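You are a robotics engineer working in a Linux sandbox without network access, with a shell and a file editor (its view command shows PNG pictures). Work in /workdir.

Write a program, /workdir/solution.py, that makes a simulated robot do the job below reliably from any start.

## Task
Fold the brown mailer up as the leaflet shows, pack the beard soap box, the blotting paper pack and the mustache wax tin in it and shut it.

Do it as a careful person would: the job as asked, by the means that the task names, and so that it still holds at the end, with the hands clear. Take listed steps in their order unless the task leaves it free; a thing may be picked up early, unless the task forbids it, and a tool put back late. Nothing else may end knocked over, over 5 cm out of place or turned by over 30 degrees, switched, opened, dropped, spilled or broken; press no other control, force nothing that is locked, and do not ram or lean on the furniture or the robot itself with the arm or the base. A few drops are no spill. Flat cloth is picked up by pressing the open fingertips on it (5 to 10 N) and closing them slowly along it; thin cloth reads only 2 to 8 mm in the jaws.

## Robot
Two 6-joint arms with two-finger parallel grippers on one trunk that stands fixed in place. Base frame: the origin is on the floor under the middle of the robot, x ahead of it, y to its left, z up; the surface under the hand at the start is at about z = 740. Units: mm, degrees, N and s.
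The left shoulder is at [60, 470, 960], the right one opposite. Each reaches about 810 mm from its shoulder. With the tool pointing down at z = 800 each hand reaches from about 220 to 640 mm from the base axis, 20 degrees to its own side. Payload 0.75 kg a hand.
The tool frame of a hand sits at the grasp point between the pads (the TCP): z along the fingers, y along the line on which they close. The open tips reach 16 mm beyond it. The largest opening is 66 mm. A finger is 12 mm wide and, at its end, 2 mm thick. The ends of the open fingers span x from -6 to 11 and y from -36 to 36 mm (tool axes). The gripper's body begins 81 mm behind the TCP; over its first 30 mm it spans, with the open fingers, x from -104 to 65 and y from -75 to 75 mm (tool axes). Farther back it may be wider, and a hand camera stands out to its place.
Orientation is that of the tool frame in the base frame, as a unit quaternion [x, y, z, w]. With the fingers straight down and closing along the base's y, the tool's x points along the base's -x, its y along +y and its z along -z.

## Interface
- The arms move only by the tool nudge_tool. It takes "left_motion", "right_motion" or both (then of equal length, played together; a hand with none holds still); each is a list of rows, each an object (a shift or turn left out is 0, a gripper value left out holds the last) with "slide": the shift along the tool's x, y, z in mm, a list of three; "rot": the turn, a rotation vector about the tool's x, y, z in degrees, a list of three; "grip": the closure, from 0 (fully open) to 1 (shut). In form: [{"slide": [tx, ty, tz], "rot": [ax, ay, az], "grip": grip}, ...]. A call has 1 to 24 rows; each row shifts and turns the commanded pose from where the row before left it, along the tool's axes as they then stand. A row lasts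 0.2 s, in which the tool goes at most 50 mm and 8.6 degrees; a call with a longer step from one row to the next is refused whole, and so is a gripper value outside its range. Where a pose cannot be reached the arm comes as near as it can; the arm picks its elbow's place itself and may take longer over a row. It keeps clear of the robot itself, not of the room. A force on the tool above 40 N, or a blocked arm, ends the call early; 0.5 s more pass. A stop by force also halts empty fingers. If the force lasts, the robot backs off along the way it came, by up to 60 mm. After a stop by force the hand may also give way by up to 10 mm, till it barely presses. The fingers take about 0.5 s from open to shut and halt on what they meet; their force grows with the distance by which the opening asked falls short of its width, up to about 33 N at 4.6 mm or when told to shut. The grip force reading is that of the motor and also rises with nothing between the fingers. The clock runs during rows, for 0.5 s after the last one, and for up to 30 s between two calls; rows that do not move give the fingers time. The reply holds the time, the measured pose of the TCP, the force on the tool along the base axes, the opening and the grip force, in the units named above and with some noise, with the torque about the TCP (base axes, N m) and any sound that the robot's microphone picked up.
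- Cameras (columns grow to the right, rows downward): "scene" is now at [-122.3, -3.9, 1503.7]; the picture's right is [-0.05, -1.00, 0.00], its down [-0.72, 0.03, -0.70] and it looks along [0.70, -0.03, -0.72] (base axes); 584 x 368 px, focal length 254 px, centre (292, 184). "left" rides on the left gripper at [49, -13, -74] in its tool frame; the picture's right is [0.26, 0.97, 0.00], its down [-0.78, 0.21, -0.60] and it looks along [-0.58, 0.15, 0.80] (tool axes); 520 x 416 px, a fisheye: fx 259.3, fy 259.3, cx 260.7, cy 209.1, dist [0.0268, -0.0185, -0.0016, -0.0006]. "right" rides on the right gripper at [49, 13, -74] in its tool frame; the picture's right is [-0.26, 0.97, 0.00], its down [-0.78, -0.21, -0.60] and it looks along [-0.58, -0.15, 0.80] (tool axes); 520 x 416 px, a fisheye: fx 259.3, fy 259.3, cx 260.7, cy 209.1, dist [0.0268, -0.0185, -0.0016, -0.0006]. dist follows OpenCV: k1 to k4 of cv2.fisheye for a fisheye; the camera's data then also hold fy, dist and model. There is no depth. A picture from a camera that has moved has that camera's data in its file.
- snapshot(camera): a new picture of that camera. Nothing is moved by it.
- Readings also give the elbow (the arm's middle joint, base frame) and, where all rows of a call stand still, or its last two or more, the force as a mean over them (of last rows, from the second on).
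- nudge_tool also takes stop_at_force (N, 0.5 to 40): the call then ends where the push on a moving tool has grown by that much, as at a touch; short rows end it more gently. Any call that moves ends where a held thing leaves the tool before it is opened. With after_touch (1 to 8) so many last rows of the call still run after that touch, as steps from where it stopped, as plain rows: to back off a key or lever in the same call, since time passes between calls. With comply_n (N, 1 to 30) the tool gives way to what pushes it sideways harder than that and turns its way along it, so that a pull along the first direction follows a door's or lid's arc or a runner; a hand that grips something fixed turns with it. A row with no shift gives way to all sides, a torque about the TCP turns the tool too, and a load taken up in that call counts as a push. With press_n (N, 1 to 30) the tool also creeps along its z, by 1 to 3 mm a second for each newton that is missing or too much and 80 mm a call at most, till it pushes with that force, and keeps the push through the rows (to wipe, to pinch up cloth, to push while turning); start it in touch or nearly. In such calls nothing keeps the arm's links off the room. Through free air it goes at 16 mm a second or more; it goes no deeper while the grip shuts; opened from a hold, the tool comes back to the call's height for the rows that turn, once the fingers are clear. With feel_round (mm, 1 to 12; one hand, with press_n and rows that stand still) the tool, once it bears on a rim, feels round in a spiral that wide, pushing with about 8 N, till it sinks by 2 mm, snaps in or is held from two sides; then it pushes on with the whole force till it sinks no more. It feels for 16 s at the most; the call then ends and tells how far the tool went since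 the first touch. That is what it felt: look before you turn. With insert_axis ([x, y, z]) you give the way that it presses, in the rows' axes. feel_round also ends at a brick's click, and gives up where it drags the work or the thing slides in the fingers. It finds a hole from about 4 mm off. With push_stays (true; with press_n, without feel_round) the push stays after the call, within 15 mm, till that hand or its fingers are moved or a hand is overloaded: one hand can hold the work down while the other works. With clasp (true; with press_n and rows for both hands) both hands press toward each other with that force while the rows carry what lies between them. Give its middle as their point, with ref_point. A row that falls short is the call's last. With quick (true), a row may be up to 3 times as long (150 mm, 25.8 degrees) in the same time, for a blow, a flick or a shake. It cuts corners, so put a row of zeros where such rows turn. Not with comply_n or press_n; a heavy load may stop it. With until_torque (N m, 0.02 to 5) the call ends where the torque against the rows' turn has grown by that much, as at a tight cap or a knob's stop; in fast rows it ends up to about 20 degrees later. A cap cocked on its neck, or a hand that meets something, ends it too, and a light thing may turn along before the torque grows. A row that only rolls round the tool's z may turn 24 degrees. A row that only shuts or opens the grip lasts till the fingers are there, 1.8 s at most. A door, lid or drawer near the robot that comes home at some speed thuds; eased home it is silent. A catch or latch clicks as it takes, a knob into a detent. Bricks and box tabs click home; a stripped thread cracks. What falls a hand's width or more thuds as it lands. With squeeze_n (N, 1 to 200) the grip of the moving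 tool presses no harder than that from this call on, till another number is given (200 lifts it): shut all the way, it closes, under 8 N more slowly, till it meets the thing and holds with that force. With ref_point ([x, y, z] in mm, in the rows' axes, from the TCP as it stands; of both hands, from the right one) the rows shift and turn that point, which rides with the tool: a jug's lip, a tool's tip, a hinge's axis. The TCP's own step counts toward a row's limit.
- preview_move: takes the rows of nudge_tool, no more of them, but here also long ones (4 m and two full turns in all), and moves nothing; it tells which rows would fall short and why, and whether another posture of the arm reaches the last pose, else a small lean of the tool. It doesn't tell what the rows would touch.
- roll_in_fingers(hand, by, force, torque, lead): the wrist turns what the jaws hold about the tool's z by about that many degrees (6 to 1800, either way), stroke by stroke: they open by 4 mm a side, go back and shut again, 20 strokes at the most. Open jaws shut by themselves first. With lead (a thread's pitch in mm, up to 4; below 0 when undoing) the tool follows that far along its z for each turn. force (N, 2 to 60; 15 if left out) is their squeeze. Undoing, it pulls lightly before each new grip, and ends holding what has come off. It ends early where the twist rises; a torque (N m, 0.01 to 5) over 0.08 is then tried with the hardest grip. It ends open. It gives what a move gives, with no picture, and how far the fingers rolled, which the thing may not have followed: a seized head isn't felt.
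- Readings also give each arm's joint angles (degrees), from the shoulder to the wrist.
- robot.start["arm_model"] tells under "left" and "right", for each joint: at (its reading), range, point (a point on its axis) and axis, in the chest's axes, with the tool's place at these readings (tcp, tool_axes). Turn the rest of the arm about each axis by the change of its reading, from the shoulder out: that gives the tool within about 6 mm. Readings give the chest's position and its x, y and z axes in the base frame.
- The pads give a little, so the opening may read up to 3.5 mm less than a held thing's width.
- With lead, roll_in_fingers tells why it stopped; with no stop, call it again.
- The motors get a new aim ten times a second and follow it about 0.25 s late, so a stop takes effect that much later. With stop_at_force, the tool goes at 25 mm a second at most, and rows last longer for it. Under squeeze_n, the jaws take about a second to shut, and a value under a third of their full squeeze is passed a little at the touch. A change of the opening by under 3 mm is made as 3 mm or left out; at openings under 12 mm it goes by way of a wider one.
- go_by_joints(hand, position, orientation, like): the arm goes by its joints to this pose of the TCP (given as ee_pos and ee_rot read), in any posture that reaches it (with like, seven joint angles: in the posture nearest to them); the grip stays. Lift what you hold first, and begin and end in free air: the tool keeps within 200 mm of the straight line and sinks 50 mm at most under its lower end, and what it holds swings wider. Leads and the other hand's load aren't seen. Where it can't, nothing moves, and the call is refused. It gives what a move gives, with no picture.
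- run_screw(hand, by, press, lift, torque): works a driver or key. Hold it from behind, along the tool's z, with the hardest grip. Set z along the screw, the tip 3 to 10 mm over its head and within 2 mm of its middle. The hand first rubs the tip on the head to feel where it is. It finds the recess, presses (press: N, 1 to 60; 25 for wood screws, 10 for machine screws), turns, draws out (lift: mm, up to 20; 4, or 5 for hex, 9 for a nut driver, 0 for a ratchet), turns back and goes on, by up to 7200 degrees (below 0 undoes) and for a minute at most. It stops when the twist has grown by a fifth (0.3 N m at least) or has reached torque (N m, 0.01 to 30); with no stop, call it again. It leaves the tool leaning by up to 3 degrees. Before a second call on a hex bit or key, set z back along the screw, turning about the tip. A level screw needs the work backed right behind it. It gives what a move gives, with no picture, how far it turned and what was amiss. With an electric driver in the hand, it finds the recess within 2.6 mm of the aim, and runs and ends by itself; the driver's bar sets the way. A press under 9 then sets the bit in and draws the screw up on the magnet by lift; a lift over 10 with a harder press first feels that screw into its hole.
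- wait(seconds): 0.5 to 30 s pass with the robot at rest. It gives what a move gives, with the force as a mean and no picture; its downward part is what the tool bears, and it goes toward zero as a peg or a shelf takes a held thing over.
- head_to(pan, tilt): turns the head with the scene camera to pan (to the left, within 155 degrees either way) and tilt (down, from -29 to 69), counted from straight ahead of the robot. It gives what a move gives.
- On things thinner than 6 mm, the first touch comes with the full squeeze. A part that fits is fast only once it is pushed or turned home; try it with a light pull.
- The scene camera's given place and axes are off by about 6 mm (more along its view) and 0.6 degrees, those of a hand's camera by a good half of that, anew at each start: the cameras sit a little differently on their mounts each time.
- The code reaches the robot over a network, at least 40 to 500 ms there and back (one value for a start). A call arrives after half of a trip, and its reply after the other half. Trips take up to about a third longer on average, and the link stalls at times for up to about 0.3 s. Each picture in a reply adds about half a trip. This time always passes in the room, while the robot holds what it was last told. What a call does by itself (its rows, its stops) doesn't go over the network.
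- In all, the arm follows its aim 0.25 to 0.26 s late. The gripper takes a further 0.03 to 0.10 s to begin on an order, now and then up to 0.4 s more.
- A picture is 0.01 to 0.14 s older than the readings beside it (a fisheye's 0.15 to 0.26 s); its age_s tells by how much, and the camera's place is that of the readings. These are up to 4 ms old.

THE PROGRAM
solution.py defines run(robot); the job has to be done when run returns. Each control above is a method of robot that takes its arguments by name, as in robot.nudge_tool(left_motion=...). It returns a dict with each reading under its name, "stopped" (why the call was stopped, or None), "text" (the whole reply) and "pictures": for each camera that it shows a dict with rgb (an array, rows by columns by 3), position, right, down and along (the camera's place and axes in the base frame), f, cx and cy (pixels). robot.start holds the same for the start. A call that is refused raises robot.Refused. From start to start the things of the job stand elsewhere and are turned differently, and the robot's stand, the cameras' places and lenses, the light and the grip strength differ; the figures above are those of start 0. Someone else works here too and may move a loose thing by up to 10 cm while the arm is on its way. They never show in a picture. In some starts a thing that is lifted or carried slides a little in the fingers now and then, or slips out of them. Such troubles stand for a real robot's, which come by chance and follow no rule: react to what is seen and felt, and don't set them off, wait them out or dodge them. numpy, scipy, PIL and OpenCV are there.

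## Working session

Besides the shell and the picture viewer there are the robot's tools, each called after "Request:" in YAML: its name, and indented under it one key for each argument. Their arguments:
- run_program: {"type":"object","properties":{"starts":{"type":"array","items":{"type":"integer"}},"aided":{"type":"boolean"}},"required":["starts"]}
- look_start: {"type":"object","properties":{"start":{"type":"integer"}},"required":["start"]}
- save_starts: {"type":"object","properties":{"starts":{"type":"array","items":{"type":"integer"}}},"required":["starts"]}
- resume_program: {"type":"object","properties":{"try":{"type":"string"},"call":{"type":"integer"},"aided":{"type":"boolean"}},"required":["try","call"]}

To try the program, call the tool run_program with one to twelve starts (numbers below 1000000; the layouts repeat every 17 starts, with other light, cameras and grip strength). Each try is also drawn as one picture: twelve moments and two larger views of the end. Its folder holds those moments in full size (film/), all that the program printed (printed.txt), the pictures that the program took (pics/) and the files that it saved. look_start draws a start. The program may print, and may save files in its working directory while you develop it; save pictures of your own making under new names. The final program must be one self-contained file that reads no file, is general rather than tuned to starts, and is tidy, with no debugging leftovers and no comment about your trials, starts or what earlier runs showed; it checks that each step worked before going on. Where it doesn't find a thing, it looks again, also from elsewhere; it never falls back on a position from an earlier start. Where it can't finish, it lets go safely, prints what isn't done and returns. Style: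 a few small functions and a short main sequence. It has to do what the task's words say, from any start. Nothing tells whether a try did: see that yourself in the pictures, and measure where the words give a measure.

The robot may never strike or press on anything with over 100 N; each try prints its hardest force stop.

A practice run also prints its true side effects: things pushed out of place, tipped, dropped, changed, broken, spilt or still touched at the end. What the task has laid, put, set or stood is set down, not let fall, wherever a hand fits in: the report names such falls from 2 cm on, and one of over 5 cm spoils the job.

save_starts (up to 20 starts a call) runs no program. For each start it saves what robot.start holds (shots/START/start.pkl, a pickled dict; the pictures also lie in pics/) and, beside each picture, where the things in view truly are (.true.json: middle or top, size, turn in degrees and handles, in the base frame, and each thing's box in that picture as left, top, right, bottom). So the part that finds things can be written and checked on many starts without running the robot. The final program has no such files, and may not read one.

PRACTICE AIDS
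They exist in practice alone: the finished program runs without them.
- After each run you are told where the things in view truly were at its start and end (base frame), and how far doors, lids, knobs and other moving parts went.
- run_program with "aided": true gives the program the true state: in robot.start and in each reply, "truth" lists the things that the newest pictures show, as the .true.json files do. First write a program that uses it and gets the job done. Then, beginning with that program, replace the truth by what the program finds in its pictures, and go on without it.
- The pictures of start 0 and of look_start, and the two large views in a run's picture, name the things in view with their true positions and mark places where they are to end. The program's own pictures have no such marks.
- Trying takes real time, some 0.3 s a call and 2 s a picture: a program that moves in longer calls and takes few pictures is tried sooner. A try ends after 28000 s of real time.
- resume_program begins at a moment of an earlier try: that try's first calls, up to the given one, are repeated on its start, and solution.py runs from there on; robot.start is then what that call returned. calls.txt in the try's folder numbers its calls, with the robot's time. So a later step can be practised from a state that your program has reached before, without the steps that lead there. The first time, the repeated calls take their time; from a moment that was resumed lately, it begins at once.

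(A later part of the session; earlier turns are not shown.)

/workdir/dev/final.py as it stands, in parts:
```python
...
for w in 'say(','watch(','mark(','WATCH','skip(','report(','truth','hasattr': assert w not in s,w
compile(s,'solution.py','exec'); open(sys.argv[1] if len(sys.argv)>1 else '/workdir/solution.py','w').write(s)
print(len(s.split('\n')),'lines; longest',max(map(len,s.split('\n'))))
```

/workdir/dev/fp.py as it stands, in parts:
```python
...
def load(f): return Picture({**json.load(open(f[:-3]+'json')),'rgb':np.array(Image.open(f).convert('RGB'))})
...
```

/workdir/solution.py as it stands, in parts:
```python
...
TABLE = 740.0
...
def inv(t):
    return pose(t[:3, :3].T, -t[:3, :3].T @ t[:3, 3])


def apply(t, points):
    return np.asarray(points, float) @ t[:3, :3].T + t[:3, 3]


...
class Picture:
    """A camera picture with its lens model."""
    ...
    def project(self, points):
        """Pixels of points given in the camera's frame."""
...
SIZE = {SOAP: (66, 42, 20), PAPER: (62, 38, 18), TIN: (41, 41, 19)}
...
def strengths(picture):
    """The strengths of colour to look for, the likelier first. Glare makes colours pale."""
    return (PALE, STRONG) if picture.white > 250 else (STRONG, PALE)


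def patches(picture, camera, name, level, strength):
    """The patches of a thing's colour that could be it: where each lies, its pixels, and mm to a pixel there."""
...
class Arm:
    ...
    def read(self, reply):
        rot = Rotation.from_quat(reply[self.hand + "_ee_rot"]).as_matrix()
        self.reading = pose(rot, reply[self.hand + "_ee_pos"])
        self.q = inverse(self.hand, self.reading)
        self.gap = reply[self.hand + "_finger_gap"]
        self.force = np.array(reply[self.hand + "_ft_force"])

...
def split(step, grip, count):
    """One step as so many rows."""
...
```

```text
truly, parts that move: brown mailer right outer wall turns from 90 (shut) to 0 (open) degrees: -0 at the start, -0.1 to 90.5 on the way, 89.6 at the end; brown mailer right wall top turns from 90 (shut) to 0 (open) degrees: 0 at the start, 0 to 99.3 on the way, 91.7 at the end; brown mailer right back ear turns from 90 (shut) to 0 (open) degrees: 0 at the start, -62.2 to 155.6 on the way, 89.5 at the end; brown mailer left wall top turns from 90 (shut) to 0 (open) degrees: 0 at the start, 0 to 99.2 on the way, 89.7 at the end; brown mailer right front ear turns from 90 (shut) to 0 (open) degrees: -0 at the start, -68.1 to 156.1 on the way, 89.5 at the end; brown mailer left outer wall turns from 90 (shut) to 0 (open) degrees: -0 at the start, -0 to 90.5 on the way, 89.6 at the end; brown mailer left inner wall turns from 90 (shut) to 0 (open) degrees: 0 at the start, -0.1 to 110.3 on the way, 89.6 at the end; brown mailer right inner wall turns from 90 (shut) to 0 (open) degrees: 0 at the start, -0.1 to 111.3 on the way, 87.6 at the end
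pack the beard soap box: the beard soap box is not seen lying under the hand
The mailer is folded, packed and shut.

start 177: the program ran to its end; ended at 1663 s after 1073 calls; force stops 0; side effects: none; picture: runs/081_start177/film.png
truly, at the start (base frame, mm): brown mailer middle [288.0, 36.0, 741.0], turned -81.0 degrees; beard soap box middle [250.0, 337.0, 750.0], turned 38.0 degrees; brown mailer inside top [292.0, 36.0, 743.0], turned -81.0 degrees; blotting paper pack middle [454.0, 296.0, 749.0], turned -96.0 degrees; mustache wax tin middle [487.0, -277.0, 749.0], turned 139.0 degrees; brown mailer right outer wall middle [309.0, -88.0, 741.0], turned to -0.0 degrees (shut 90.0, open 0.0); brown mailer right wall top middle [315.0, -122.0, 741.0], turned to 0.0 degrees (shut 90.0, open 0.0); brown mailer right back ear middle [393.0, -63.0, 741.0], turned to 0.0 degrees (shut 90.0, open 0.0); brown mailer right inner wall middle [320.0, -156.0, 741.0], turned to 0.0 degrees (shut 90.0, open 0.0); brown mailer right front ear middle [222.0, -92.0, 741.0], turned to -0.0 degrees (shut 90.0, open 0.0); brown mailer right lid wing middle [478.0, -39.0, 741.0], turned to 0.0 degrees (shut 90.0, open 0.0); brown mailer back wall middle [375.0, 50.0, 741.0], turned to -0.0 degrees (shut 90.0, open 0.0); brown mailer front wall middle [202.0, 21.0, 741.0], turned to 0.0 degrees (shut 90.0, open 0.0); brown mailer lid middle [460.0, 65.0, 741.0], turned to -0.0 degrees (shut 90.0, open 0.0); brown mailer left lid wing middle [443.0, 168.0, 741.0], turned to 0.0 degrees (shut 90.0, open 0.0); brown mailer left back ear middle [355.0, 163.0, 741.0], turned to 0.0 degrees (shut 90.0, open 0.0)
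truly, at the end (base frame, mm): brown mailer left wall top middle [367.0, 108.0, 804.0], turned to 92.9 degrees (shut 90.0, open 0.0); brown mailer right wall top middle [364.0, -73.0, 804.0], turned to 93.6 degrees (shut 90.0, open 0.0); brown mailer left outer wall middle [367.0, 111.0, 773.0], turned to 89.6 degrees (shut 90.0, open 0.0); brown mailer left lid wing middle [368.0, 98.0, 779.0], turned to 92.4 degrees (shut 90.0, open 0.0); brown mailer right outer wall middle [364.0, -76.0, 773.0], turned to 89.6 degrees (shut 90.0, open 0.0); brown mailer left inner wall middle [367.0, 104.0, 773.0], turned to 86.5 degrees (shut 90.0, open 0.0); brown mailer right lid wing middle [365.0, -63.0, 779.0], turned to 92.6 degrees (shut 90.0, open 0.0); brown mailer right inner wall middle [364.0, -69.0, 773.0], turned to 85.7 degrees (shut 90.0, open 0.0); brown mailer lid middle [366.0, 17.0, 802.0], turned to 91.5 degrees (shut 90.0, open 0.0); brown mailer front wall middle [309.0, 18.0, 773.0], turned to 89.4 degrees (shut 90.0, open 0.0); brown mailer back wall middle [421.0, 17.0, 773.0], turned to 90.9 degrees (shut 90.0, open 0.0)
truly, parts that move: brown mailer right outer wall turns from 90 (shut) to 0 (open) degrees: -0 at the start, -0.1 to 90.5 on the way, 89.6 at the end; brown mailer right wall top turns from 90 (shut) to 0 (open) degrees: 0 at the start, 0 to 99.5 on the way, 93.6 at the end; brown mailer right back ear turns from 90 (shut) to 0 (open) degrees: 0 at the start, -46.6 to 155 on the way, 89.5 at the end; brown mailer right inner wall turns from 90 (shut) to 0 (open) degrees: 0 at the start, -0.1 to 111.2 on the way, 85.7 at the end; brown mailer right front ear turns from 90 (shut) to 0 (open) degrees: -0 at the start, -67.3 to 156.6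 on the way, 89.5 at the end; brown mailer right lid wing turns from 90 (shut) to 0 (open) degrees: 0 at the start, -0.2 to 159 on the way, 92.6 at the end; brown mailer back wall turns from 90 (shut) to 0 (open) degrees: -0 at the start, -0 to 152.7 on the way, 90.9 at the end; brown mailer front wall turns from 90 (shut) to 0 (open) degrees: 0 at the start, 0 to 157.7 on the way, 89.4 at the end
The mailer is folded, packed and shut.

start 178: the program ran to its end; ended at 1953 s after 1163 calls; force stops 0; side effects: none; picture: runs/081_start178/film.png
truly, at the start (base frame, mm): brown mailer middle [354.0, 10.0, 741.0], turned -61.0 degrees; beard soap box middle [413.0, 421.0, 750.0], turned -25.0 degrees; brown mailer inside top [357.0, 12.0, 743.0], turned -61.0 degrees; blotting paper pack middle [633.0, 280.0, 749.0], turned -71.0 degrees; mustache wax tin middle [338.0, -268.0, 749.0], turned -46.0 degrees; brown mailer left lid wing middle [456.0, 187.0, 741.0], turned to 0.0 degrees (shut 90.0, open 0.0); brown mailer front wall middle [277.0, -32.0, 741.0], turned to 0.0 degrees (shut 90.0, open 0.0); brown mailer left back ear middle [374.0, 153.0, 741.0], turned to 0.0 degrees (shut 90.0, open 0.0); brown mailer right front ear middle [334.0, -132.0, 741.0], turned to -0.0 degrees (shut 90.0, open 0.0); brown mailer tuck flap middle [579.0, 135.0, 741.0], turned to -0.0 degrees (shut 90.0, open 0.0); brown mailer left front ear middle [222.0, 69.0, 741.0], turned to -0.0 degrees (shut 90.0, open 0.0); brown mailer right outer wall middle [415.0, -99.0, 741.0], turned to -0.0 degrees (shut 90.0, open 0.0); brown mailer lid middle [507.0, 95.0, 741.0], turned to -0.0 degrees (shut 90.0, open 0.0); brown mailer left inner wall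 middle [260.0, 180.0, 741.0], turned to 0.0 degrees (shut 90.0, open 0.0); brown mailer right wall top middle [431.0, -130.0, 741.0], turned to 0.0 degrees (shut 90.0, open 0.0); brown mailer left outer wall middle [293.0, 120.0, 741.0], turned to -0.0 degrees (shut 90.0, open 0.0)
truly, at the end (base frame, mm): brown mailer left wall top middle [367.0, 108.0, 805.0], turned to 90.4 degrees (shut 90.0, open 0.0); brown mailer right wall top middle [373.0, -72.0, 804.0], turned to 92.8 degrees (shut 90.0, open 0.0); brown mailer left outer wall middle [366.0, 111.0, 773.0], turned to 89.6 degrees (shut 90.0, open 0.0); brown mailer left lid wing middle [368.0, 99.0, 779.0], turned to 92.2 degrees (shut 90.0, open 0.0); brown mailer left inner wall middle [367.0, 104.0, 773.0], turned to 89.0 degrees (shut 90.0, open 0.0); brown mailer right outer wall middle [373.0, -76.0, 773.0], turned to 89.6 degrees (shut 90.0, open 0.0); brown mailer right lid wing middle [374.0, -63.0, 779.0], turned to 93.0 degrees (shut 90.0, open 0.0); brown mailer right inner wall middle [373.0, -69.0, 773.0], turned to 86.5 degrees (shut 90.0, open 0.0); brown mailer lid middle [370.0, 18.0, 802.0], turned to 91.5 degrees (shut 90.0, open 0.0); brown mailer front wall middle [313.0, 16.0, 773.0], turned to 89.4 degrees (shut 90.0, open 0.0)
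truly, parts that move: brown mailer left lid wing turns from 90 (shut) to 0 (open) degrees: 0 at the start, -0.3 to 158 on the way, 92.2 at the end; brown mailer front wall turns from 90 (shut) to 0 (open) degrees: 0 at the start, 0 to 157.9 on the way, 89.4 at the end; brown mailer left back ear turns from 90 (shut) to 0 (open) degrees: 0 at the start, -49.1 to 153.8 on the way, 89.5 at the end; brown mailer right front ear turns from 90 (shut) to 0 (open) degrees: -0 at the start, -68.2 to 156.9 on the way, 89.5 at the end; brown mailer tuck flap turns from 90 (shut) to 0 (open) degrees: -0 at the start, -1 to 129.4 on the way, 88.1 at the end; brown mailer left front ear turns from 90 (shut) to 0 (open) degrees: -0 at the start, -68.2 to 159.1 on the way, 89.5 at the end; brown mailer right outer wall turns from 90 (shut) to 0 (open) degrees: -0 at the start, -0.1 to 90.5 on the way, 89.6 at the end; brown mailer lid turns from 90 (shut) to 0 (open) degrees: -0 at the start, -4.4 to 91.5 on the way, 91.5 at the end
pack the mustache wax tin: a move was stopped: stopped in row 6 (right hand): the held thing left the tool; the commanded pose is now the measured one
The mailer is folded, packed and shut.

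start 179: the program ran to its end; ended at 1922 s after 1137 calls; force stops 0; side effects: none; picture: runs/081_start179/film.png
truly, at the start (base frame, mm): brown mailer middle [267.0, 46.0, 741.0], turned -89.0 degrees; beard soap box middle [276.0, 392.0, 750.0], turned 68.0 degrees; brown mailer inside top [271.0, 46.0, 743.0], turned -89.0 degrees; blotting paper pack middle [404.0, 303.0, 749.0], turned -137.0 degrees; mustache wax tin middle [432.0, -285.0, 749.0], turned -171.0 degrees; brown mailer right back ear middle [357.0, -67.0, 741.0], turned to 0.0 degrees (shut 90.0, open 0.0); brown mailer right outer wall middle [270.0, -79.0, 741.0], turned to -0.0 degrees (shut 90.0, open 0.0); brown mailer back wall middle [355.0, 48.0, 741.0], turned to -0.0 degrees (shut 90.0, open 0.0); brown mailer right lid wing middle [444.0, -55.0, 741.0], turned to 0.0 degrees (shut 90.0, open 0.0); brown mailer right wall top middle [271.0, -114.0, 741.0], turned to 0.0 degrees (shut 90.0, open 0.0); brown mailer lid middle [442.0, 50.0, 741.0], turned to -0.0 degrees (shut 90.0, open 0.0); brown mailer right inner wall middle [272.0, -148.0, 741.0], turned to 0.0 degrees (shut 90.0, open 0.0); brown mailer left inner wall middle [262.0, 240.0, 741.0], turned to 0.0 degrees (shut 90.0, open 0.0); brown mailer left wall top middle [263.0, 206.0, 741.0], turned to 0.0 degrees (shut 90.0, open 0.0); brown mailer left back ear middle [351.0, 163.0, 741.0], turned to 0.0 degrees (shut 90.0, open 0.0); brown mailer right front ear middle [183.0, -71.0, 741.0], turned to -0.0 degrees (shut 90.0, open 0.0)
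truly, at the end (base frame, mm): brown mailer left wall top middle [366.0, 105.0, 804.0], turned to 91.4 degrees (shut 90.0, open 0.0); brown mailer right wall top middle [364.0, -75.0, 804.0], turned to 91.7 degrees (shut 90.0, open 0.0); brown mailer left outer wall middle [366.0, 109.0, 773.0], turned to 89.6 degrees (shut 90.0, open 0.0); brown mailer left lid wing middle [367.0, 96.0, 779.0], turned to 92.7 degrees (shut 90.0, open 0.0); brown mailer left inner wall middle [366.0, 102.0, 773.0], turned to 88.0 degrees (shut 90.0, open 0.0); brown mailer right outer wall middle [364.0, -78.0, 773.0], turned to 89.6 degrees (shut 90.0, open 0.0); brown mailer right lid wing middle [365.0, -66.0, 779.0], turned to 92.4 degrees (shut 90.0, open 0.0); brown mailer right inner wall middle [364.0, -71.0, 773.0], turned to 87.6 degrees (shut 90.0, open 0.0); brown mailer lid middle [365.0, 15.0, 802.0], turned to 91.4 degrees (shut 90.0, open 0.0); brown mailer front wall middle [308.0, 16.0, 773.0], turned to 89.3 degrees (shut 90.0, open 0.0); brown mailer back wall middle [421.0, 15.0, 773.0], turned to 91.0 degrees (shut 90.0, open 0.0)
truly, parts that move: brown mailer right back ear turns from 90 (shut) to 0 (open) degrees: 0 at the start, -51.5 to 150.8 on the way, 89.5 at the end; brown mailer right outer wall turns from 90 (shut) to 0 (open) degrees: -0 at the start, -0.1 to 90.5 on the way, 89.6 at the end; brown mailer back wall turns from 90 (shut) to 0 (open) degrees: -0 at the start, -0 to 154.1 on the way, 91 at the end; brown mailer right lid wing turns from 90 (shut) to 0 (open) degrees: 0 at the start, 0 to 158.1 on the way, 92.4 at the end; brown mailer right wall top turns from 90 (shut) to 0 (open) degrees: 0 at the start, 0 to 99 on the way, 91.7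 at the end; brown mailer lid turns from 90 (shut) to 0 (open) degrees: -0 at the start, -4.5 to 91.5 on the way, 91.4 at the end; brown mailer right inner wall turns from 90 (shut) to 0 (open) degrees: 0 at the start, -0.1 to 111.4 on the way, 87.6 at the end; brown mailer left inner wall turns from 90 (shut) to 0 (open) degrees: 0 at the start, -0.1 to 110.3 on the way, 88 at the end
clear the bench: the mustache wax tin is not where it was
The mailer is folded, packed and shut.

start 180: the program ran to its end; ended at 1687 s after 1091 calls; force stops 0; side effects: none; picture: runs/081_start180/film.png
truly, at the start (base frame, mm): brown mailer middle [353.0, 145.0, 741.0], turned -125.0 degrees; beard soap box middle [329.0, 353.0, 750.0], turned 88.0 degrees; brown mailer inside top [356.0, 143.0, 743.0], turned -125.0 degrees; blotting paper pack middle [505.0, 416.0, 749.0], turned 64.0 degrees; mustache wax tin middle [425.0, -329.0, 749.0], turned 79.0 degrees; brown mailer right back ear middle [359.0, 1.0, 741.0], turned to 0.0 degrees (shut 90.0, open 0.0); brown mailer right lid wing middle [437.0, -41.0, 741.0], turned to 0.0 degrees (shut 90.0, open 0.0); brown mailer right wall top middle [262.0, 13.0, 741.0], turned to 0.0 degrees (shut 90.0, open 0.0); brown mailer right outer wall middle [282.0, 42.0, 741.0], turned to -0.0 degrees (shut 90.0, open 0.0); brown mailer right inner wall middle [243.0, -15.0, 741.0], turned to 0.0 degrees (shut 90.0, open 0.0); brown mailer back wall middle [426.0, 95.0, 741.0], turned to -0.0 degrees (shut 90.0, open 0.0); brown mailer lid middle [497.0, 46.0, 741.0], turned to -0.0 degrees (shut 90.0, open 0.0); brown mailer right front ear middle [217.0, 99.0, 741.0], turned to -0.0 degrees (shut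 90.0, open 0.0); brown mailer tuck flap middle [565.0, -1.0, 741.0], turned to -0.0 degrees (shut 90.0, open 0.0); brown mailer front wall middle [281.0, 195.0, 741.0], turned to 0.0 degrees (shut 90.0, open 0.0); brown mailer left front ear middle [347.0, 289.0, 741.0], turned to -0.0 degrees (shut 90.0, open 0.0)
truly, at the end (base frame, mm): brown mailer left wall top middle [375.0, 100.0, 805.0], turned to 89.4 degrees (shut 90.0, open 0.0); brown mailer right wall top middle [373.0, -80.0, 804.0], turned to 90.8 degrees (shut 90.0, open 0.0); brown mailer left outer wall middle [375.0, 104.0, 773.0], turned to 89.6 degrees (shut 90.0, open 0.0); brown mailer left lid wing middle [376.0, 92.0, 779.0], turned to 91.4 degrees (shut 90.0, open 0.0); brown mailer right outer wall middle [373.0, -83.0, 773.0], turned to 89.6 degrees (shut 90.0, open 0.0); brown mailer left inner wall middle [375.0, 96.0, 774.0], turned to 90.0 degrees (shut 90.0, open 0.0); brown mailer right lid wing middle [375.0, -70.0, 779.0], turned to 94.0 degrees (shut 90.0, open 0.0); brown mailer right inner wall middle [373.0, -76.0, 773.0], turned to 88.5 degrees (shut 90.0, open 0.0); brown mailer lid middle [375.0, 10.0, 802.0], turned to 91.5 degrees (shut 90.0, open 0.0); brown mailer front wall middle [317.0, 11.0, 773.0], turned to 89.4 degrees (shut 90.0, open 0.0); brown mailer back wall middle [430.0, 10.0, 773.0], turned to 90.9 degrees (shut 90.0, open 0.0)
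truly, parts that move: brown mailer right back ear turns from 90 (shut) to 0 (open) degrees: 0 at the start, -61 to 156.8 on the way, 89.5 at the end; brown mailer right lid wing turns from 90 (shut) to 0 (open) degrees: 0 at the start, 0 to 161.3 on the way, 94 at the end; brown mailer right wall top turns from 90 (shut) to 0 (open) degrees: 0 at the start, 0 to 99.3 on the way, 90.8 at the end; brown mailer right outer wall turns from 90 (shut) to 0 (open) degrees: -0 at the start, -0.1 to 90.5 on the way, 89.6 at the end; brown mailer right inner wall turns from 90 (shut) to 0 (open) degrees: 0 at the start, -0.1 to 110.1 on the way, 88.5 at the end; brown mailer back wall turns from 90 (shut) to 0 (open) degrees: -0 at the start, -0 to 157.2 on the way, 90.9 at the end; brown mailer lid turns from 90 (shut) to 0 (open) degrees: -0 at the start, -9.1 to 91.5 on the way, 91.5 at the end; brown mailer right front ear turns from 90 (shut) to 0 (open) degrees: -0 at the start, -69 to 156.9 on the way, 89.5 at the end
The mailer is folded, packed and shut.

start 181: the program ran to its end; ended at 2275 s after 1345 calls; force stops 2, the hardest at 40 N; side effects: none; picture: runs/081_start181/film.png
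truly, at the start (base frame, mm): brown mailer middle [357.0, 73.0, 741.0], turned -57.0 degrees; beard soap box middle [381.0, 342.0, 750.0], turned -110.0 degrees; brown mailer inside top [360.0, 75.0, 743.0], turned -57.0 degrees; blotting paper pack middle [634.0, 308.0, 749.0], turned 26.0 degrees; mustache wax tin middle [282.0, -375.0, 749.0], turned -97.0 degrees; brown mailer right front ear middle [348.0, -71.0, 741.0], turned to -0.0 degrees (shut 90.0, open 0.0); brown mailer front wall middle [283.0, 25.0, 741.0], turned to 0.0 degrees (shut 90.0, open 0.0); brown mailer right outer wall middle [425.0, -31.0, 741.0], turned to -0.0 degrees (shut 90.0, open 0.0); brown mailer left lid wing middle [445.0, 257.0, 741.0], turned to 0.0 degrees (shut 90.0, open 0.0); brown mailer right wall top middle [445.0, -61.0, 741.0], turned to 0.0 degrees (shut 90.0, open 0.0); brown mailer left back ear middle [366.0, 217.0, 741.0], turned to 0.0 degrees (shut 90.0, open 0.0); brown mailer right inner wall middle [464.0, -89.0, 741.0], turned to 0.0 degrees (shut 90.0, open 0.0); brown mailer left front ear middle [221.0, 121.0, 741.0], turned to -0.0 degrees (shut 90.0, open 0.0); brown mailer lid middle [502.0, 169.0, 741.0], turned to -0.0 degrees (shut 90.0, open 0.0); brown mailer tuck flap middle [571.0, 214.0, 741.0], turned to -0.0 degrees (shut 90.0, open 0.0); brown mailer right back ear middle [492.0, 25.0, 741.0], turned to 0.0 degrees (shut 90.0, open 0.0)
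truly, at the end (base frame, mm): brown mailer left wall top middle [374.0, 104.0, 805.0], turned to 87.6 degrees (shut 90.0, open 0.0); brown mailer right wall top middle [373.0, -76.0, 804.0], turned to 91.9 degrees (shut 90.0, open 0.0); brown mailer left outer wall middle [374.0, 107.0, 773.0], turned to 89.6 degrees (shut 90.0, open 0.0); brown mailer left lid wing middle [375.0, 95.0, 779.0], turned to 92.1 degrees (shut 90.0, open 0.0); brown mailer right outer wall middle [373.0, -80.0, 773.0], turned to 89.6 degrees (shut 90.0, open 0.0); brown mailer left inner wall middle [374.0, 100.0, 774.0], turned to 91.7 degrees (shut 90.0, open 0.0); brown mailer right lid wing middle [374.0, -67.0, 779.0], turned to 92.8 degrees (shut 90.0, open 0.0); brown mailer right inner wall middle [373.0, -73.0, 773.0], turned to 87.5 degrees (shut 90.0, open 0.0); brown mailer lid middle [374.0, 14.0, 802.0], turned to 91.5 degrees (shut 90.0, open 0.0); brown mailer front wall middle [317.0, 14.0, 773.0], turned to 89.3 degrees (shut 90.0, open 0.0)
truly, parts that move: brown mailer right front ear turns from 90 (shut) to 0 (open) degrees: -0 at the start, -66.1 to 152.2 on the way, 89.5 at the end; brown mailer front wall turns from 90 (shut) to 0 (open) degrees: 0 at the start, 0 to 157.3 on the way, 89.3 at the end; brown mailer right outer wall turns from 90 (shut) to 0 (open) degrees: -0 at the start, -0.1 to 90.5 on the way, 89.6 at the end; brown mailer left lid wing turns from 90 (shut) to 0 (open) degrees: 0 at the start, -0.4 to 157.7 on the way, 92.1 at the end; brown mailer right wall top turns from 90 (shut) to 0 (open) degrees: 0 at the start, 0 to 99.5 on the way, 91.9 at the end; brown mailer left back ear turns from 90 (shut) to 0 (open) degrees: 0 at the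 start, -61.8 to 150.3 on the way, 89.5 at the end; brown mailer right inner wall turns from 90 (shut) to 0 (open) degrees: 0 at the start, -0.1 to 106.6 on the way, 87.5 at the end; brown mailer left front ear turns from 90 (shut) to 0 (open) degrees: -0 at the start, -66.1 to 159.5 on the way, 89.5 at the end
raise the front wall: a move was stopped: stopped in row 3 (right hand): the force on the tool passed its limit at 40 N (the readings are from after the stop); the commanded pose is now the measured one
raise the front wall: a move was stopped: stopped in row 10 (right hand): the force on the tool passed its limit at 40 N (the readings are from after the stop); the commanded pose is now the measured one
pack the blotting paper pack: the blotting paper pack is not where it was
The mailer is folded, packed and shut.

start 182: the program ran to its end; ended at 1922 s after 1245 calls; force stops 0; side effects: none; picture: runs/081_start182/film.png
truly, at the start (base frame, mm): brown mailer middle [374.0, -102.0, 741.0], turned -126.0 degrees; beard soap box middle [598.0, 322.0, 750.0], turned 32.0 degrees; brown mailer inside top [377.0, -104.0, 743.0], turned -126.0 degrees; blotting paper pack middle [647.0, 126.0, 749.0], turned -45.0 degrees; mustache wax tin middle [433.0, -463.0, 749.0], turned -66.0 degrees; brown mailer left front ear middle [371.0, 42.0, 741.0], turned to -0.0 degrees (shut 90.0, open 0.0); brown mailer front wall middle [303.0, -50.0, 741.0], turned to 0.0 degrees (shut 90.0, open 0.0); brown mailer left outer wall middle [447.0, -1.0, 741.0], turned to -0.0 degrees (shut 90.0, open 0.0); brown mailer left wall top middle [468.0, 27.0, 741.0], turned to 0.0 degrees (shut 90.0, open 0.0); brown mailer left inner wall middle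 [488.0, 55.0, 741.0], turned to 0.0 degrees (shut 90.0, open 0.0); brown mailer right back ear middle [376.0, -246.0, 741.0], turned to 0.0 degrees (shut 90.0, open 0.0); brown mailer right outer wall middle [300.0, -203.0, 741.0], turned to -0.0 degrees (shut 90.0, open 0.0); brown mailer right wall top middle [280.0, -231.0, 741.0], turned to 0.0 degrees (shut 90.0, open 0.0); brown mailer back wall middle [445.0, -154.0, 741.0], turned to -0.0 degrees (shut 90.0, open 0.0); brown mailer right inner wall middle [259.0, -259.0, 741.0], turned to 0.0 degrees (shut 90.0, open 0.0); brown mailer right lid wing middle [453.0, -290.0, 741.0], turned to 0.0 degrees (shut 90.0, open 0.0)
truly, at the end (base frame, mm): brown mailer left wall top middle [356.0, 106.0, 804.0], turned to 91.2 degrees (shut 90.0, open 0.0); brown mailer right wall top middle [357.0, -75.0, 804.0], turned to 91.5 degrees (shut 90.0, open 0.0); brown mailer left outer wall middle [356.0, 109.0, 773.0], turned to 89.6 degrees (shut 90.0, open 0.0); brown mailer left lid wing middle [357.0, 97.0, 779.0], turned to 92.3 degrees (shut 90.0, open 0.0); brown mailer right outer wall middle [357.0, -78.0, 773.0], turned to 89.6 degrees (shut 90.0, open 0.0); brown mailer left inner wall middle [356.0, 102.0, 773.0], turned to 88.1 degrees (shut 90.0, open 0.0); brown mailer right lid wing middle [358.0, -65.0, 779.0], turned to 93.4 degrees (shut 90.0, open 0.0); brown mailer right inner wall middle [357.0, -71.0, 773.0], turned to 87.8 degrees (shut 90.0, open 0.0); brown mailer lid middle [357.0, 15.0, 802.0], turned to 91.5 degrees (shut 90.0, open 0.0); brown mailer front wall middle [300.0, 15.0, 773.0], turned to 89.3 degrees (shut 90.0, open 0.0); brown mailer back wall middle [413.0, 16.0, 773.0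], turned to 91.0 degrees (shut 90.0, open 0.0)
truly, parts that move: brown mailer left front ear turns from 90 (shut) to 0 (open) degrees: -0 at the start, -70.7 to 164.3 on the way, 89.5 at the end; brown mailer front wall turns from 90 (shut) to 0 (open) degrees: 0 at the start, 0 to 158.7 on the way, 89.3 at the end; brown mailer left outer wall turns from 90 (shut) to 0 (open) degrees: -0 at the start, -0 to 90.6 on the way, 89.6 at the end; brown mailer left wall top turns from 90 (shut) to 0 (open) degrees: 0 at the start, 0 to 98.8 on the way, 91.2 at the end; brown mailer left inner wall turns from 90 (shut) to 0 (open) degrees: 0 at the start, -0.1 to 108.1 on the way, 88.1 at the end; brown mailer right back ear turns from 90 (shut) to 0 (open) degrees: 0 at the start, -61.2 to 150.9 on the way, 89.5 at the end; brown mailer right outer wall turns from 90 (shut) to 0 (open) degrees: -0 at the start, -0.1 to 90.4 on the way, 89.6 at the end; brown mailer right wall top turns from 90 (shut) to 0 (open) degrees: 0 at the start, 0 to 99.3 on the way, 91.5 at the end
The mailer is folded, packed and shut.
```

```bash
cd /workdir && cp solution.py dev/final_081.py && cp -r src src_ctx17 && cmp solution.py runs/081_start182/solution.py && ls runs/081_start178/film && cat dev/sheet.py && ls runs/081_start178/pics | tail -30 && tail -5 runs/081_start178/calls.txt | cut -c1-200
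```

```text
00_0s.png
01_154s.png
02_293s.png
03_614s.png
04_894s.png
05_1130s.png
06_1440s.png
07_1565s.png
08_1602s.png
09_1717s.png
10_1819s.png
11_1953s.png
"""sheet.py RUN START FROM TO [camera]: the program's pictures between two calls, cropped and enlarged"""
import sys,glob,os,json,numpy as np
from PIL import Image,ImageDraw
d=glob.glob(f'/workdir/runs/{int(sys.argv[1]):03d}_start{sys.argv[2]}')[0]
fs=sorted((int(os.path.basename(f).split('_')[0]),f) for f in glob.glob(d+'/pics/*.png'))
fs=[(n,f) for n,f in fs if int(sys.argv[3])<=n<=int(sys.argv[4]) and (len(sys.argv)<6 or any(c in f.split('/')[-1] for c in sys.argv[5].split(',')))]
W,H=400,320; cols=min(4,len(fs)); rows=-(-len(fs)//cols); S=Image.new('RGB',(W*cols,H*rows))
for k,(n,f) in enumerate(fs):
    im=Image.open(f).convert('RGB')
    if 'scene' in f.split('/')[-1]: im=im.crop((292-75,184-75,292+75,184+45))
    im=im.resize((W,H),Image.LANCZOS); ImageDraw.Draw(im).text((3,3),os.path.basename(f),fill='yellow'); S.paste(im,(k%cols*W,k//cols*H))
S.save('/workdir/dev/sheet.png')
919_scene.json
919_scene.png
922_left.json
922_left.png
924_left.json
924_left.png
926_left.json
926_left.png
937_left.json
937_left.png
957_scene.json
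957_scene.png
958_left.json
958_left.png
959_right.json
959_right.png
960_scene.json
960_scene.png
962_left.json
962_left.png
963_left.json
963_left.png
967_left.json
967_left.png
969_left.json
969_left.png
971_left.json
971_left.png
979_left.json
979_left.png
1159 1950.9 s nudge_tool
1160 1951.8 s go_by_joints
1161 1951.9 s snapshot
1162 1952.2 s snapshot
1163 1952.4 s snapshot
```

View /workdir/runs/081_start178/film.png

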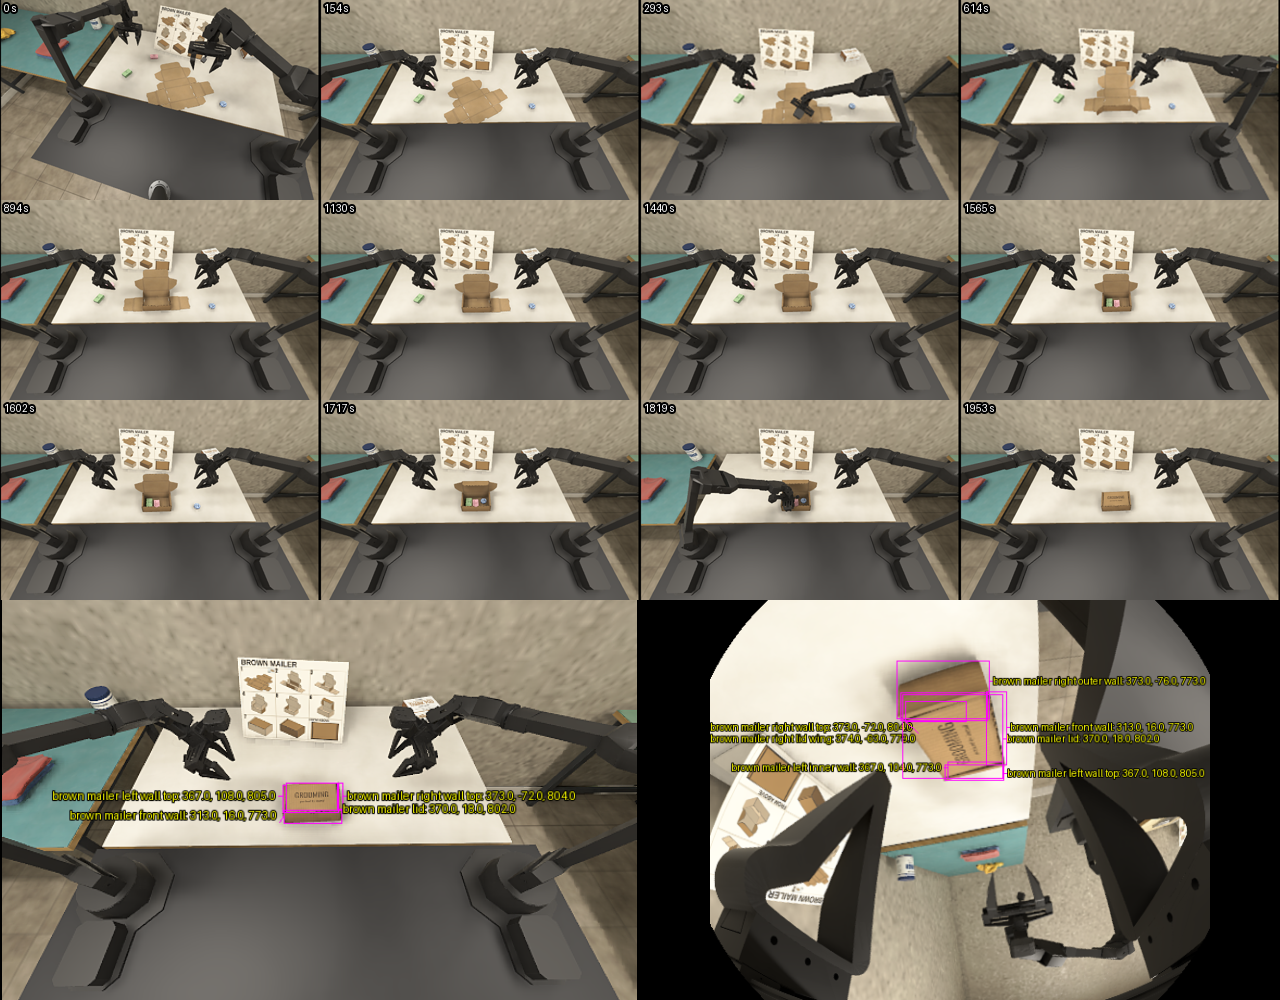

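```bash
cd /workdir && cat > /tmp/all.py <<'E'
import glob,os,json,numpy as np
from PIL import Image,ImageDraw
exec(open('/workdir/solution.py').read())
runs=sorted(glob.glob('/workdir/runs/081_start*'))
W,H=260,220
S=Image.new('RGB',(W*6,H*4))
for k,d in enumerate(runs):
    fs=sorted(glob.glob(d+'/pics/*_scene.png'),key=lambda f:int(os.path.basename(f).split('_')[0]))
    pick=None
    for f in fs[::-1]:
        j=json.load(open(f[:-3]+'json')); P=Picture({**j,'rgb':np.array(Image.open(f).convert('RGB'))})
        n=[any(abs(p[1])<110 and 280<p[0]<460 for p,_,_ in patches(P,P.pose,name,TABLE,strengths(P)[0])) for name in SIZE]
        if sum(n)>=(2 if '163' in d else 3): pick=f;break
    for c,f in enumerate((pick or fs[-8],fs[-1])):
        j=json.load(open(f[:-3]+'json')); P=Picture({**j,'rgb':np.array(Image.open(f).convert('RGB'))})
        x,y=P.project(apply(inv(P.pose),np.array([[370,10,790.]])))[0]
        im=Image.open(f).convert('RGB').crop((int(x-52),int(y-48),int(x+52),int(y+40))).resize((W,H),Image.LANCZOS)
        ImageDraw.Draw(im).text((3,3),d[-3:]+' '+os.path.basename(f),fill='red')
        S.paste(im,((k%3*2+c)*W,k//3*H))
S.save('/tmp/all.png')
E
python3 /tmp/all.py
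```

```text
(no output)
```

View /tmp/all.png

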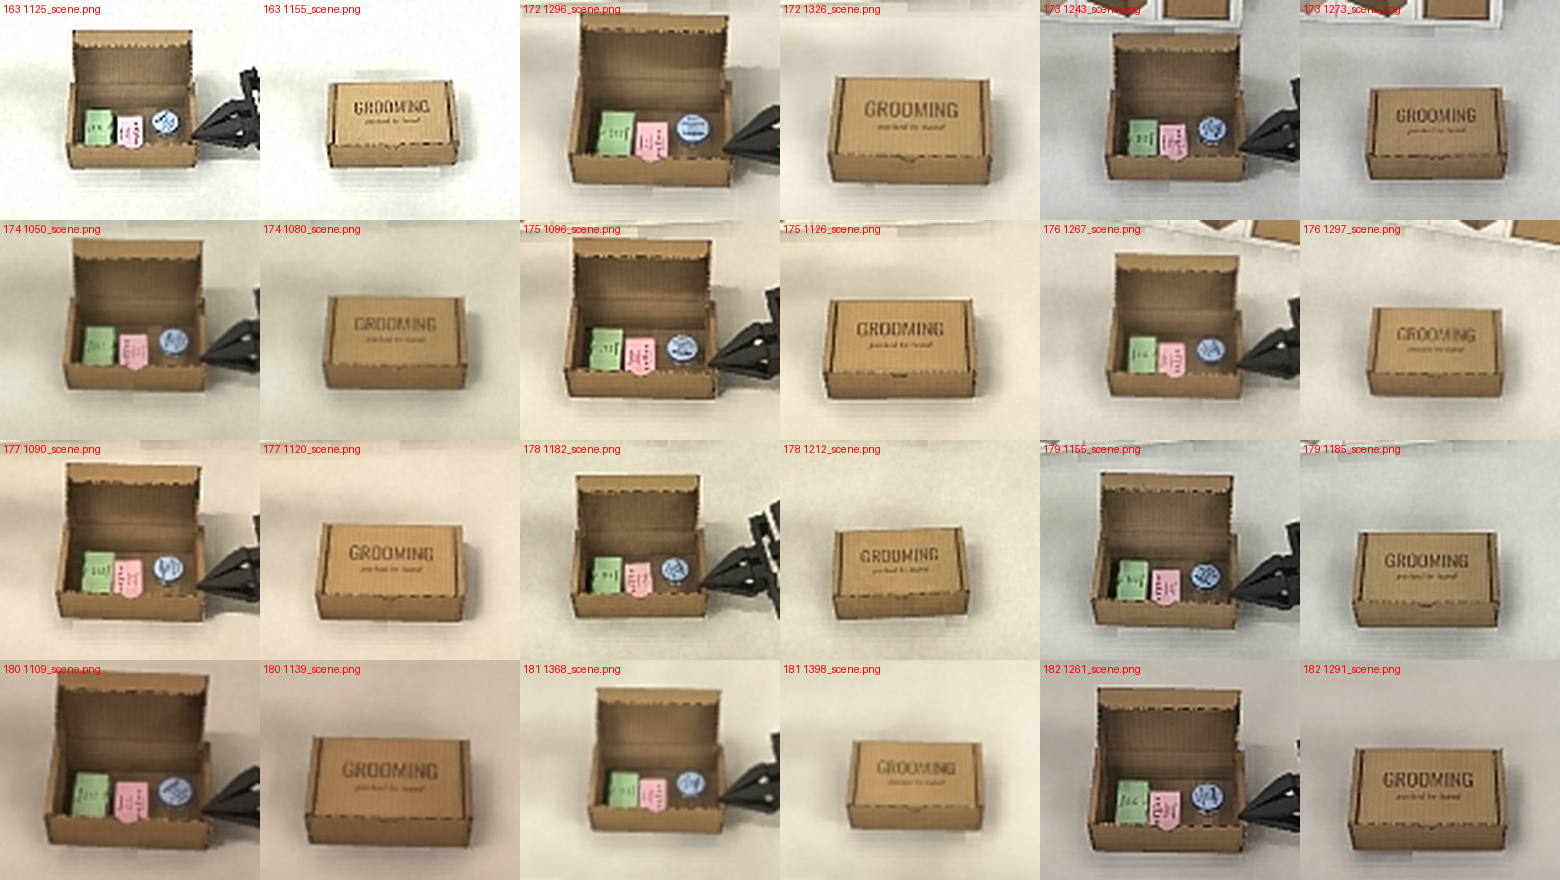

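```bash
cd /workdir && cat src/88_main.py; grep -n "#" solution.py | head -40; grep -n -E "open\(|import |truth|start [0-9]" solution.py
```

```text
# ---------------------------------------------------------------- the job

@contextmanager
def reporting(rig, aim):
    """Tell of a trouble and go on."""
    try:
        yield
    except (Unfinished, rig.robot.Refused) as trouble:
        print(f"{aim}: {trouble}")


def withdraw(rig):
    """Set down what is carried. Then both hands let go and stand back, the one that holds the mailer last."""
    carrier, rig.carrying = rig.carrying, None
    if carrier and rig.arms[carrier].gap > 10:
        with reporting(rig, "set down"):
            rig.feel(carrier, rig.arms[carrier].way, 3.0, reach=110, step=3)
    for hand in sorted(rig.hands.values(), key=lambda hand: hand.way_out is not None):
        for _ in range(3):
            if hand.busy:
                with reporting(rig, "stand back"):
                    hand.leave()


def attempt(rig, aim, step, goal=None):
    """Do a step, stand back and look. Returns whether the mailer is seen clearly."""
    with reporting(rig, aim):
        step()
    withdraw(rig)
    clear = np.mean(survey(rig, goal)) > GOOD_FIT
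    mark(rig, aim, '')
    return clear


def achieve(rig, aim, step, done, goal=None, tries=3, remedy=None):
    """Try a step until it shows to be done. The goal tells which hinges it moves, and to about where."""
    if skip(rig, aim): return
    for count in range(tries):
        if count and remedy:
            remedy()
        with reporting(rig, aim):
            if attempt(rig, aim, step, goal) and done():
                return
    raise Unfinished(f"could not {aim}")


def folded(rig, least, *hinges):
    return lambda: all(rig.belief.angles()[name] > least for name in hinges)


def bring_to(rig, place):
    achieve(rig, f"bring the blank to {place[0]:.0f}", lambda: drag(rig, place), lambda: rig.belief.near(place, 12, 5), tries=4)


def make_room(rig):
    """Bring the blank a little farther ahead, in case the table ends too close to its front edge for a finger."""
    bring_to(rig, BENCH + (np.clip(rig.belief.place()[0] + 12 - BENCH[0], 5, 25), 0, 0))


def fold_up(rig):
    left, right = rig.hands.values()
    bring_to(rig, NEAR)
    achieve(rig, "lift the lid", lambda: lift_lid(left, right), folded(rig, 25, "back"), {"back": 34, "lid": 2}, 5)
    bring_to(rig, BENCH + (8, 0, 0))
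    achieve(rig, "raise the front wall", lambda: fold_front(left, right), folded(rig, 80, "front"),
            {"front": 92, "left front ear": -35, "right front ear": -35}, 5, lambda: make_room(rig))
    if not rig.belief.near(BENCH, 15, 6):
        bring_to(rig, BENCH)
    achieve(rig, "raise the back wall", lambda: fold_back(left, right), folded(rig, 80, "back"),
            {"back": 95, "lid": 2, "front": 84, "left back ear": -30, "right back ear": -30})
    for hand, holder in ((right, left), (left, right)):
        ears = f"{hand.name} front ear", f"{hand.name} back ear"
        achieve(rig, f"fold in the {hand.name} ears", lambda: fold_ears(hand, holder), folded(rig, 65, *ears),
                {"front": 89, "back": 87, **dict.fromkeys(ears, 90)})
    for hand, holder in ((left, right), (right, left)):
        outer, top, inner, *ears = (f"{hand.name} {part}" for part in ("outer", "top", "inner", "front ear", "back ear"))
        achieve(rig, f"raise the {hand.name} wall", lambda: raise_side(hand, holder), folded(rig, 30, outer),
                {outer: 44, top: 10, inner: 10})
        achieve(rig, f"roll the {hand.name} wall", lambda: fold_side(hand, holder), folded(rig, 76, outer),
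                {"front": 90, "back": 87, outer: 90, top: 85, inner: 92})
        rig.belief.expect(dict.fromkeys((outer, top, inner, *ears), 90), 1)
        achieve(rig, f"seat the {hand.name} wall", lambda: seat_side(hand), lambda: rig.clicks >= (2 if hand is left else 4))
        rig.belief.locked.update(dict.fromkeys(("front", "back", outer, *ears), 89.5))


def fill(rig):
    order = list(SIZE)
    for count, name in enumerate(order, 1):
        achieve(rig, f"pack the {name}", lambda: pack(rig, name, order[count:]),
                lambda: place_inside(rig, name) is not None, tries=10)
        if rig.pictures: arrange(rig, order[:count])


def open_again(rig):
    """Stand the lid up again if its flap has missed the opening."""
    if 15 < rig.belief.angles()["lid"] < 65:
        achieve(rig, "open the lid again", lambda: lead_tuck(*rig.hands.values(), "lid", -35, 0),
                lambda: rig.belief.angles()["lid"] < 15, {"lid": 0, "tuck": 60})


def shut(rig):
    """The tuck flap is left a little open, so that it bears on the front wall and holds the lid shut."""
    left, right = rig.hands.values()
    achieve(rig, "fold the tuck flap", lambda: lead_tuck(left, right, "tuck", 120, 70), folded(rig, 50, "tuck"),
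            {"tuck": 66, "lid": 2})
    for hand, holder in ((left, right), (right, left)):
        wing = f"{hand.name} wing"
        achieve(rig, f"fold the {wing}", lambda: fold_wing(hand, holder), folded(rig, 85, wing), {wing: 95, "lid": 0})
    achieve(rig, "shut the lid", lambda: shut_lid(left, right), folded(rig, 85, "lid"), {"lid": 90, "tuck": 89},
            remedy=lambda: open_again(rig))


def get_ready(rig):
    if not skip(rig, 'cal'):
        calibrate(rig)
        for hand in SIDE:
            rig.swing(hand, post(hand))
        mark(rig, 'cal')
    achieve(rig, "clear the bench", lambda: clear_bench(rig), lambda: not in_the_way(rig)[0], tries=8)


STAGES = [("make room for the work", get_ready), ("fold the mailer up", fold_up), ("pack it", fill), ("shut it", shut)]


def run(robot):
    rig = Rig(robot)
    for count, (_, stage) in enumerate(STAGES):
        try:
            stage(rig)
        except (Unfinished, robot.Refused) as trouble:
            withdraw(rig)
            print(f"Stopped ({trouble}). Not done:", ", ".join(aim for aim, _ in STAGES[count:]))
            return
    print("The mailer is folded, packed and shut.")
22:# ---------------------------------------------------------------- geometry
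76:# ---------------------------------------------------------------- arm kinematics
136:# ---------------------------------------------------------------- the mailer's shape
137:# The mailer's frame lies in the middle of its floor: u (x) toward the lid, v (y) to the left.
246:# ---------------------------------------------------------------- pictures
402:# ---------------------------------------------------------------- calibration and tracking
404:# Corners of a finger's outline: tool x, distance outward from its gripping face, tool z.
644:# ---------------------------------------------------------------- the things to pack
707:# ---------------------------------------------------------------- moving the arms
1039:# ---------------------------------------------------------------- finding the mailer
1081:# ---------------------------------------------------------------- folding
1083:# The mailer is folded at the bench. While its lid lies flat it needs more room ahead, and so lies nearer.
1274:# The side walls are worked on at this u, clear of the lid.
1378:# ---------------------------------------------------------------- shutting
1443:# ---------------------------------------------------------------- picking and placing
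1701:# ---------------------------------------------------------------- the job
2:import re
3:from contextlib import contextmanager
4:from itertools import product
6:import cv2
7:import numpy as np
8:from scipy.ndimage import map_coordinates
9:from scipy.optimize import least_squares
10:from scipy.spatial.transform import Rotation
```

```bash
cd /workdir && grep -n -i -E "stop|force|left the|thud" runs/081_start181/calls.txt runs/081_start163/calls.txt runs/081_start178/calls.txt | cut -c1-260 | head; ls runs/081_start181/film; sed -n '/^def fold_front/,/^def fold_back/p' solution.py; cmp solution.py runs/081_start181/solution.py && echo "solution.py is the tried one"
```

```text
00_0s.png
01_125s.png
02_492s.png
03_842s.png
04_1090s.png
05_1398s.png
06_1708s.png
07_1814s.png
08_1833s.png
09_1963s.png
10_2137s.png
11_2275s.png
def fold_front(hand, holder):
    """Card springs back by a good third, so the wall is folded far over."""
    def way(angle, pushing=1):
        frame = fold({"front": angle})["front"]
        edge = hand.spot("front", (-119.4, np.interp(angle, (55, 100), (26, 42)), -1.4), {"front": angle})
        normal, down = (frame[:3, 2], frame[:3, 0]) if angle > 90 else (np.array([1, 0, 0]), -UP)
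        stance = -90, np.interp(angle, (45, 100), (6, 20)), np.interp(angle, (45, 75), (180, 100))
        return hand.way(edge + 10 * down, stance, OPENING, 1, pushing * 4.5 * normal)

    holder.hold((12, 3), (-90, 38, 65), 23, (0, 0, 110))
    if hand.angles()["front"] < 32:
        pry(hand, holder, "front", (-119.4, 26), (1, 0), -90, lambda a: {"front": a}, ((26, 9), (45, 9)), 10)
    else:
        start = way(30, 0).shifted(hand.along((-6, 0, 0)))
        hand.swing(start.shifted(70 * UP))
        hand.go(start)
        push(hand, holder, [way(a) for a in (35, 45)], 6)
    push(hand, holder, [way(a) for a in range(55, 146, 10)], 10)
    force_home(hand, holder, way(153))
    push(hand, holder, [way(a, 0) for a in range(140, 75, -15)], 12)
    hand.leave((-15, 10, 60))


def fold_back(hand, holder):
solution.py is the tried one
```

View /workdir/runs/081_start181/film.png

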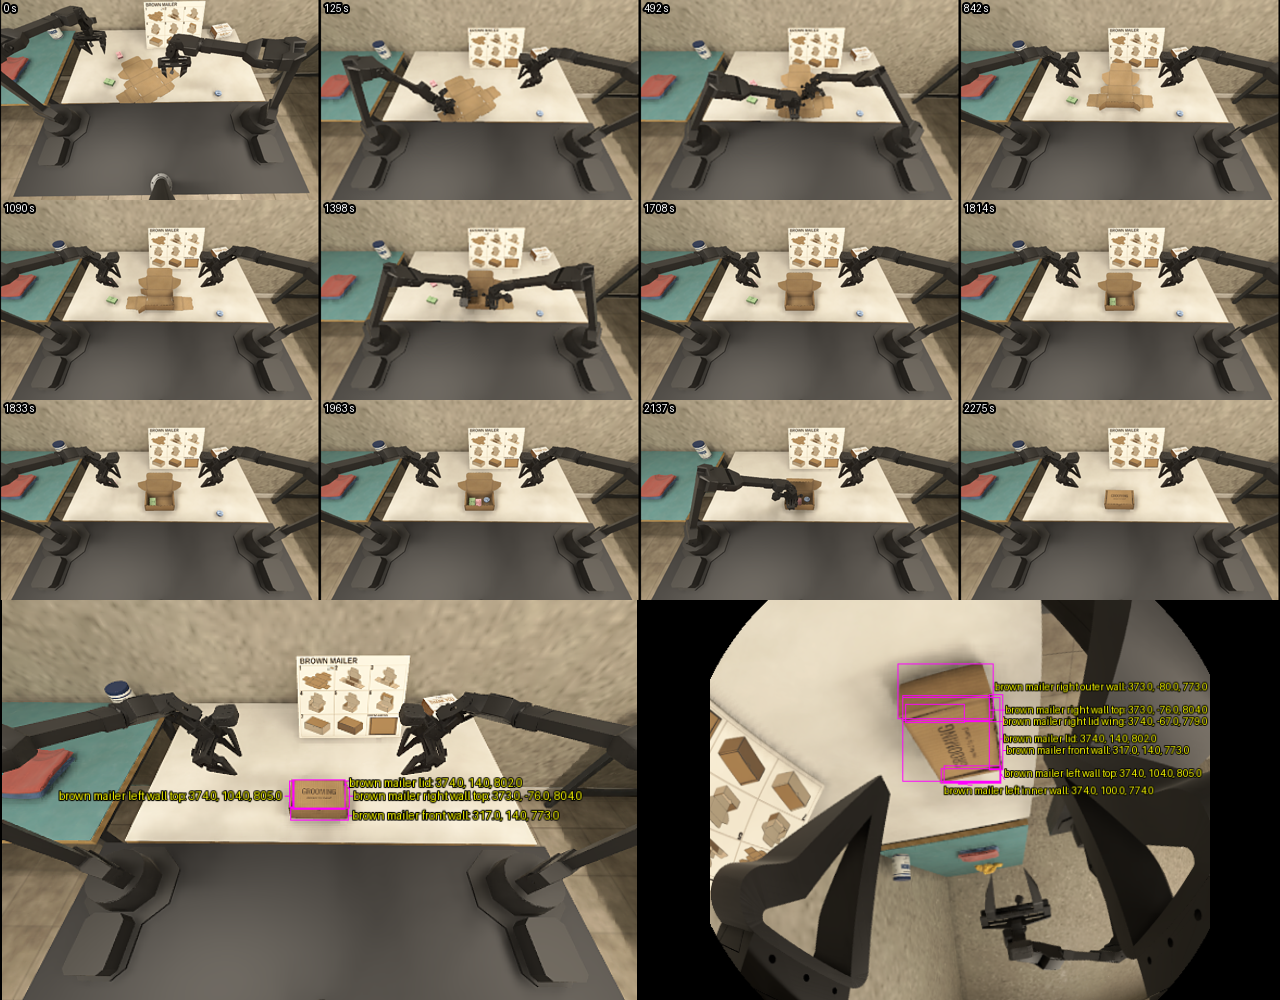

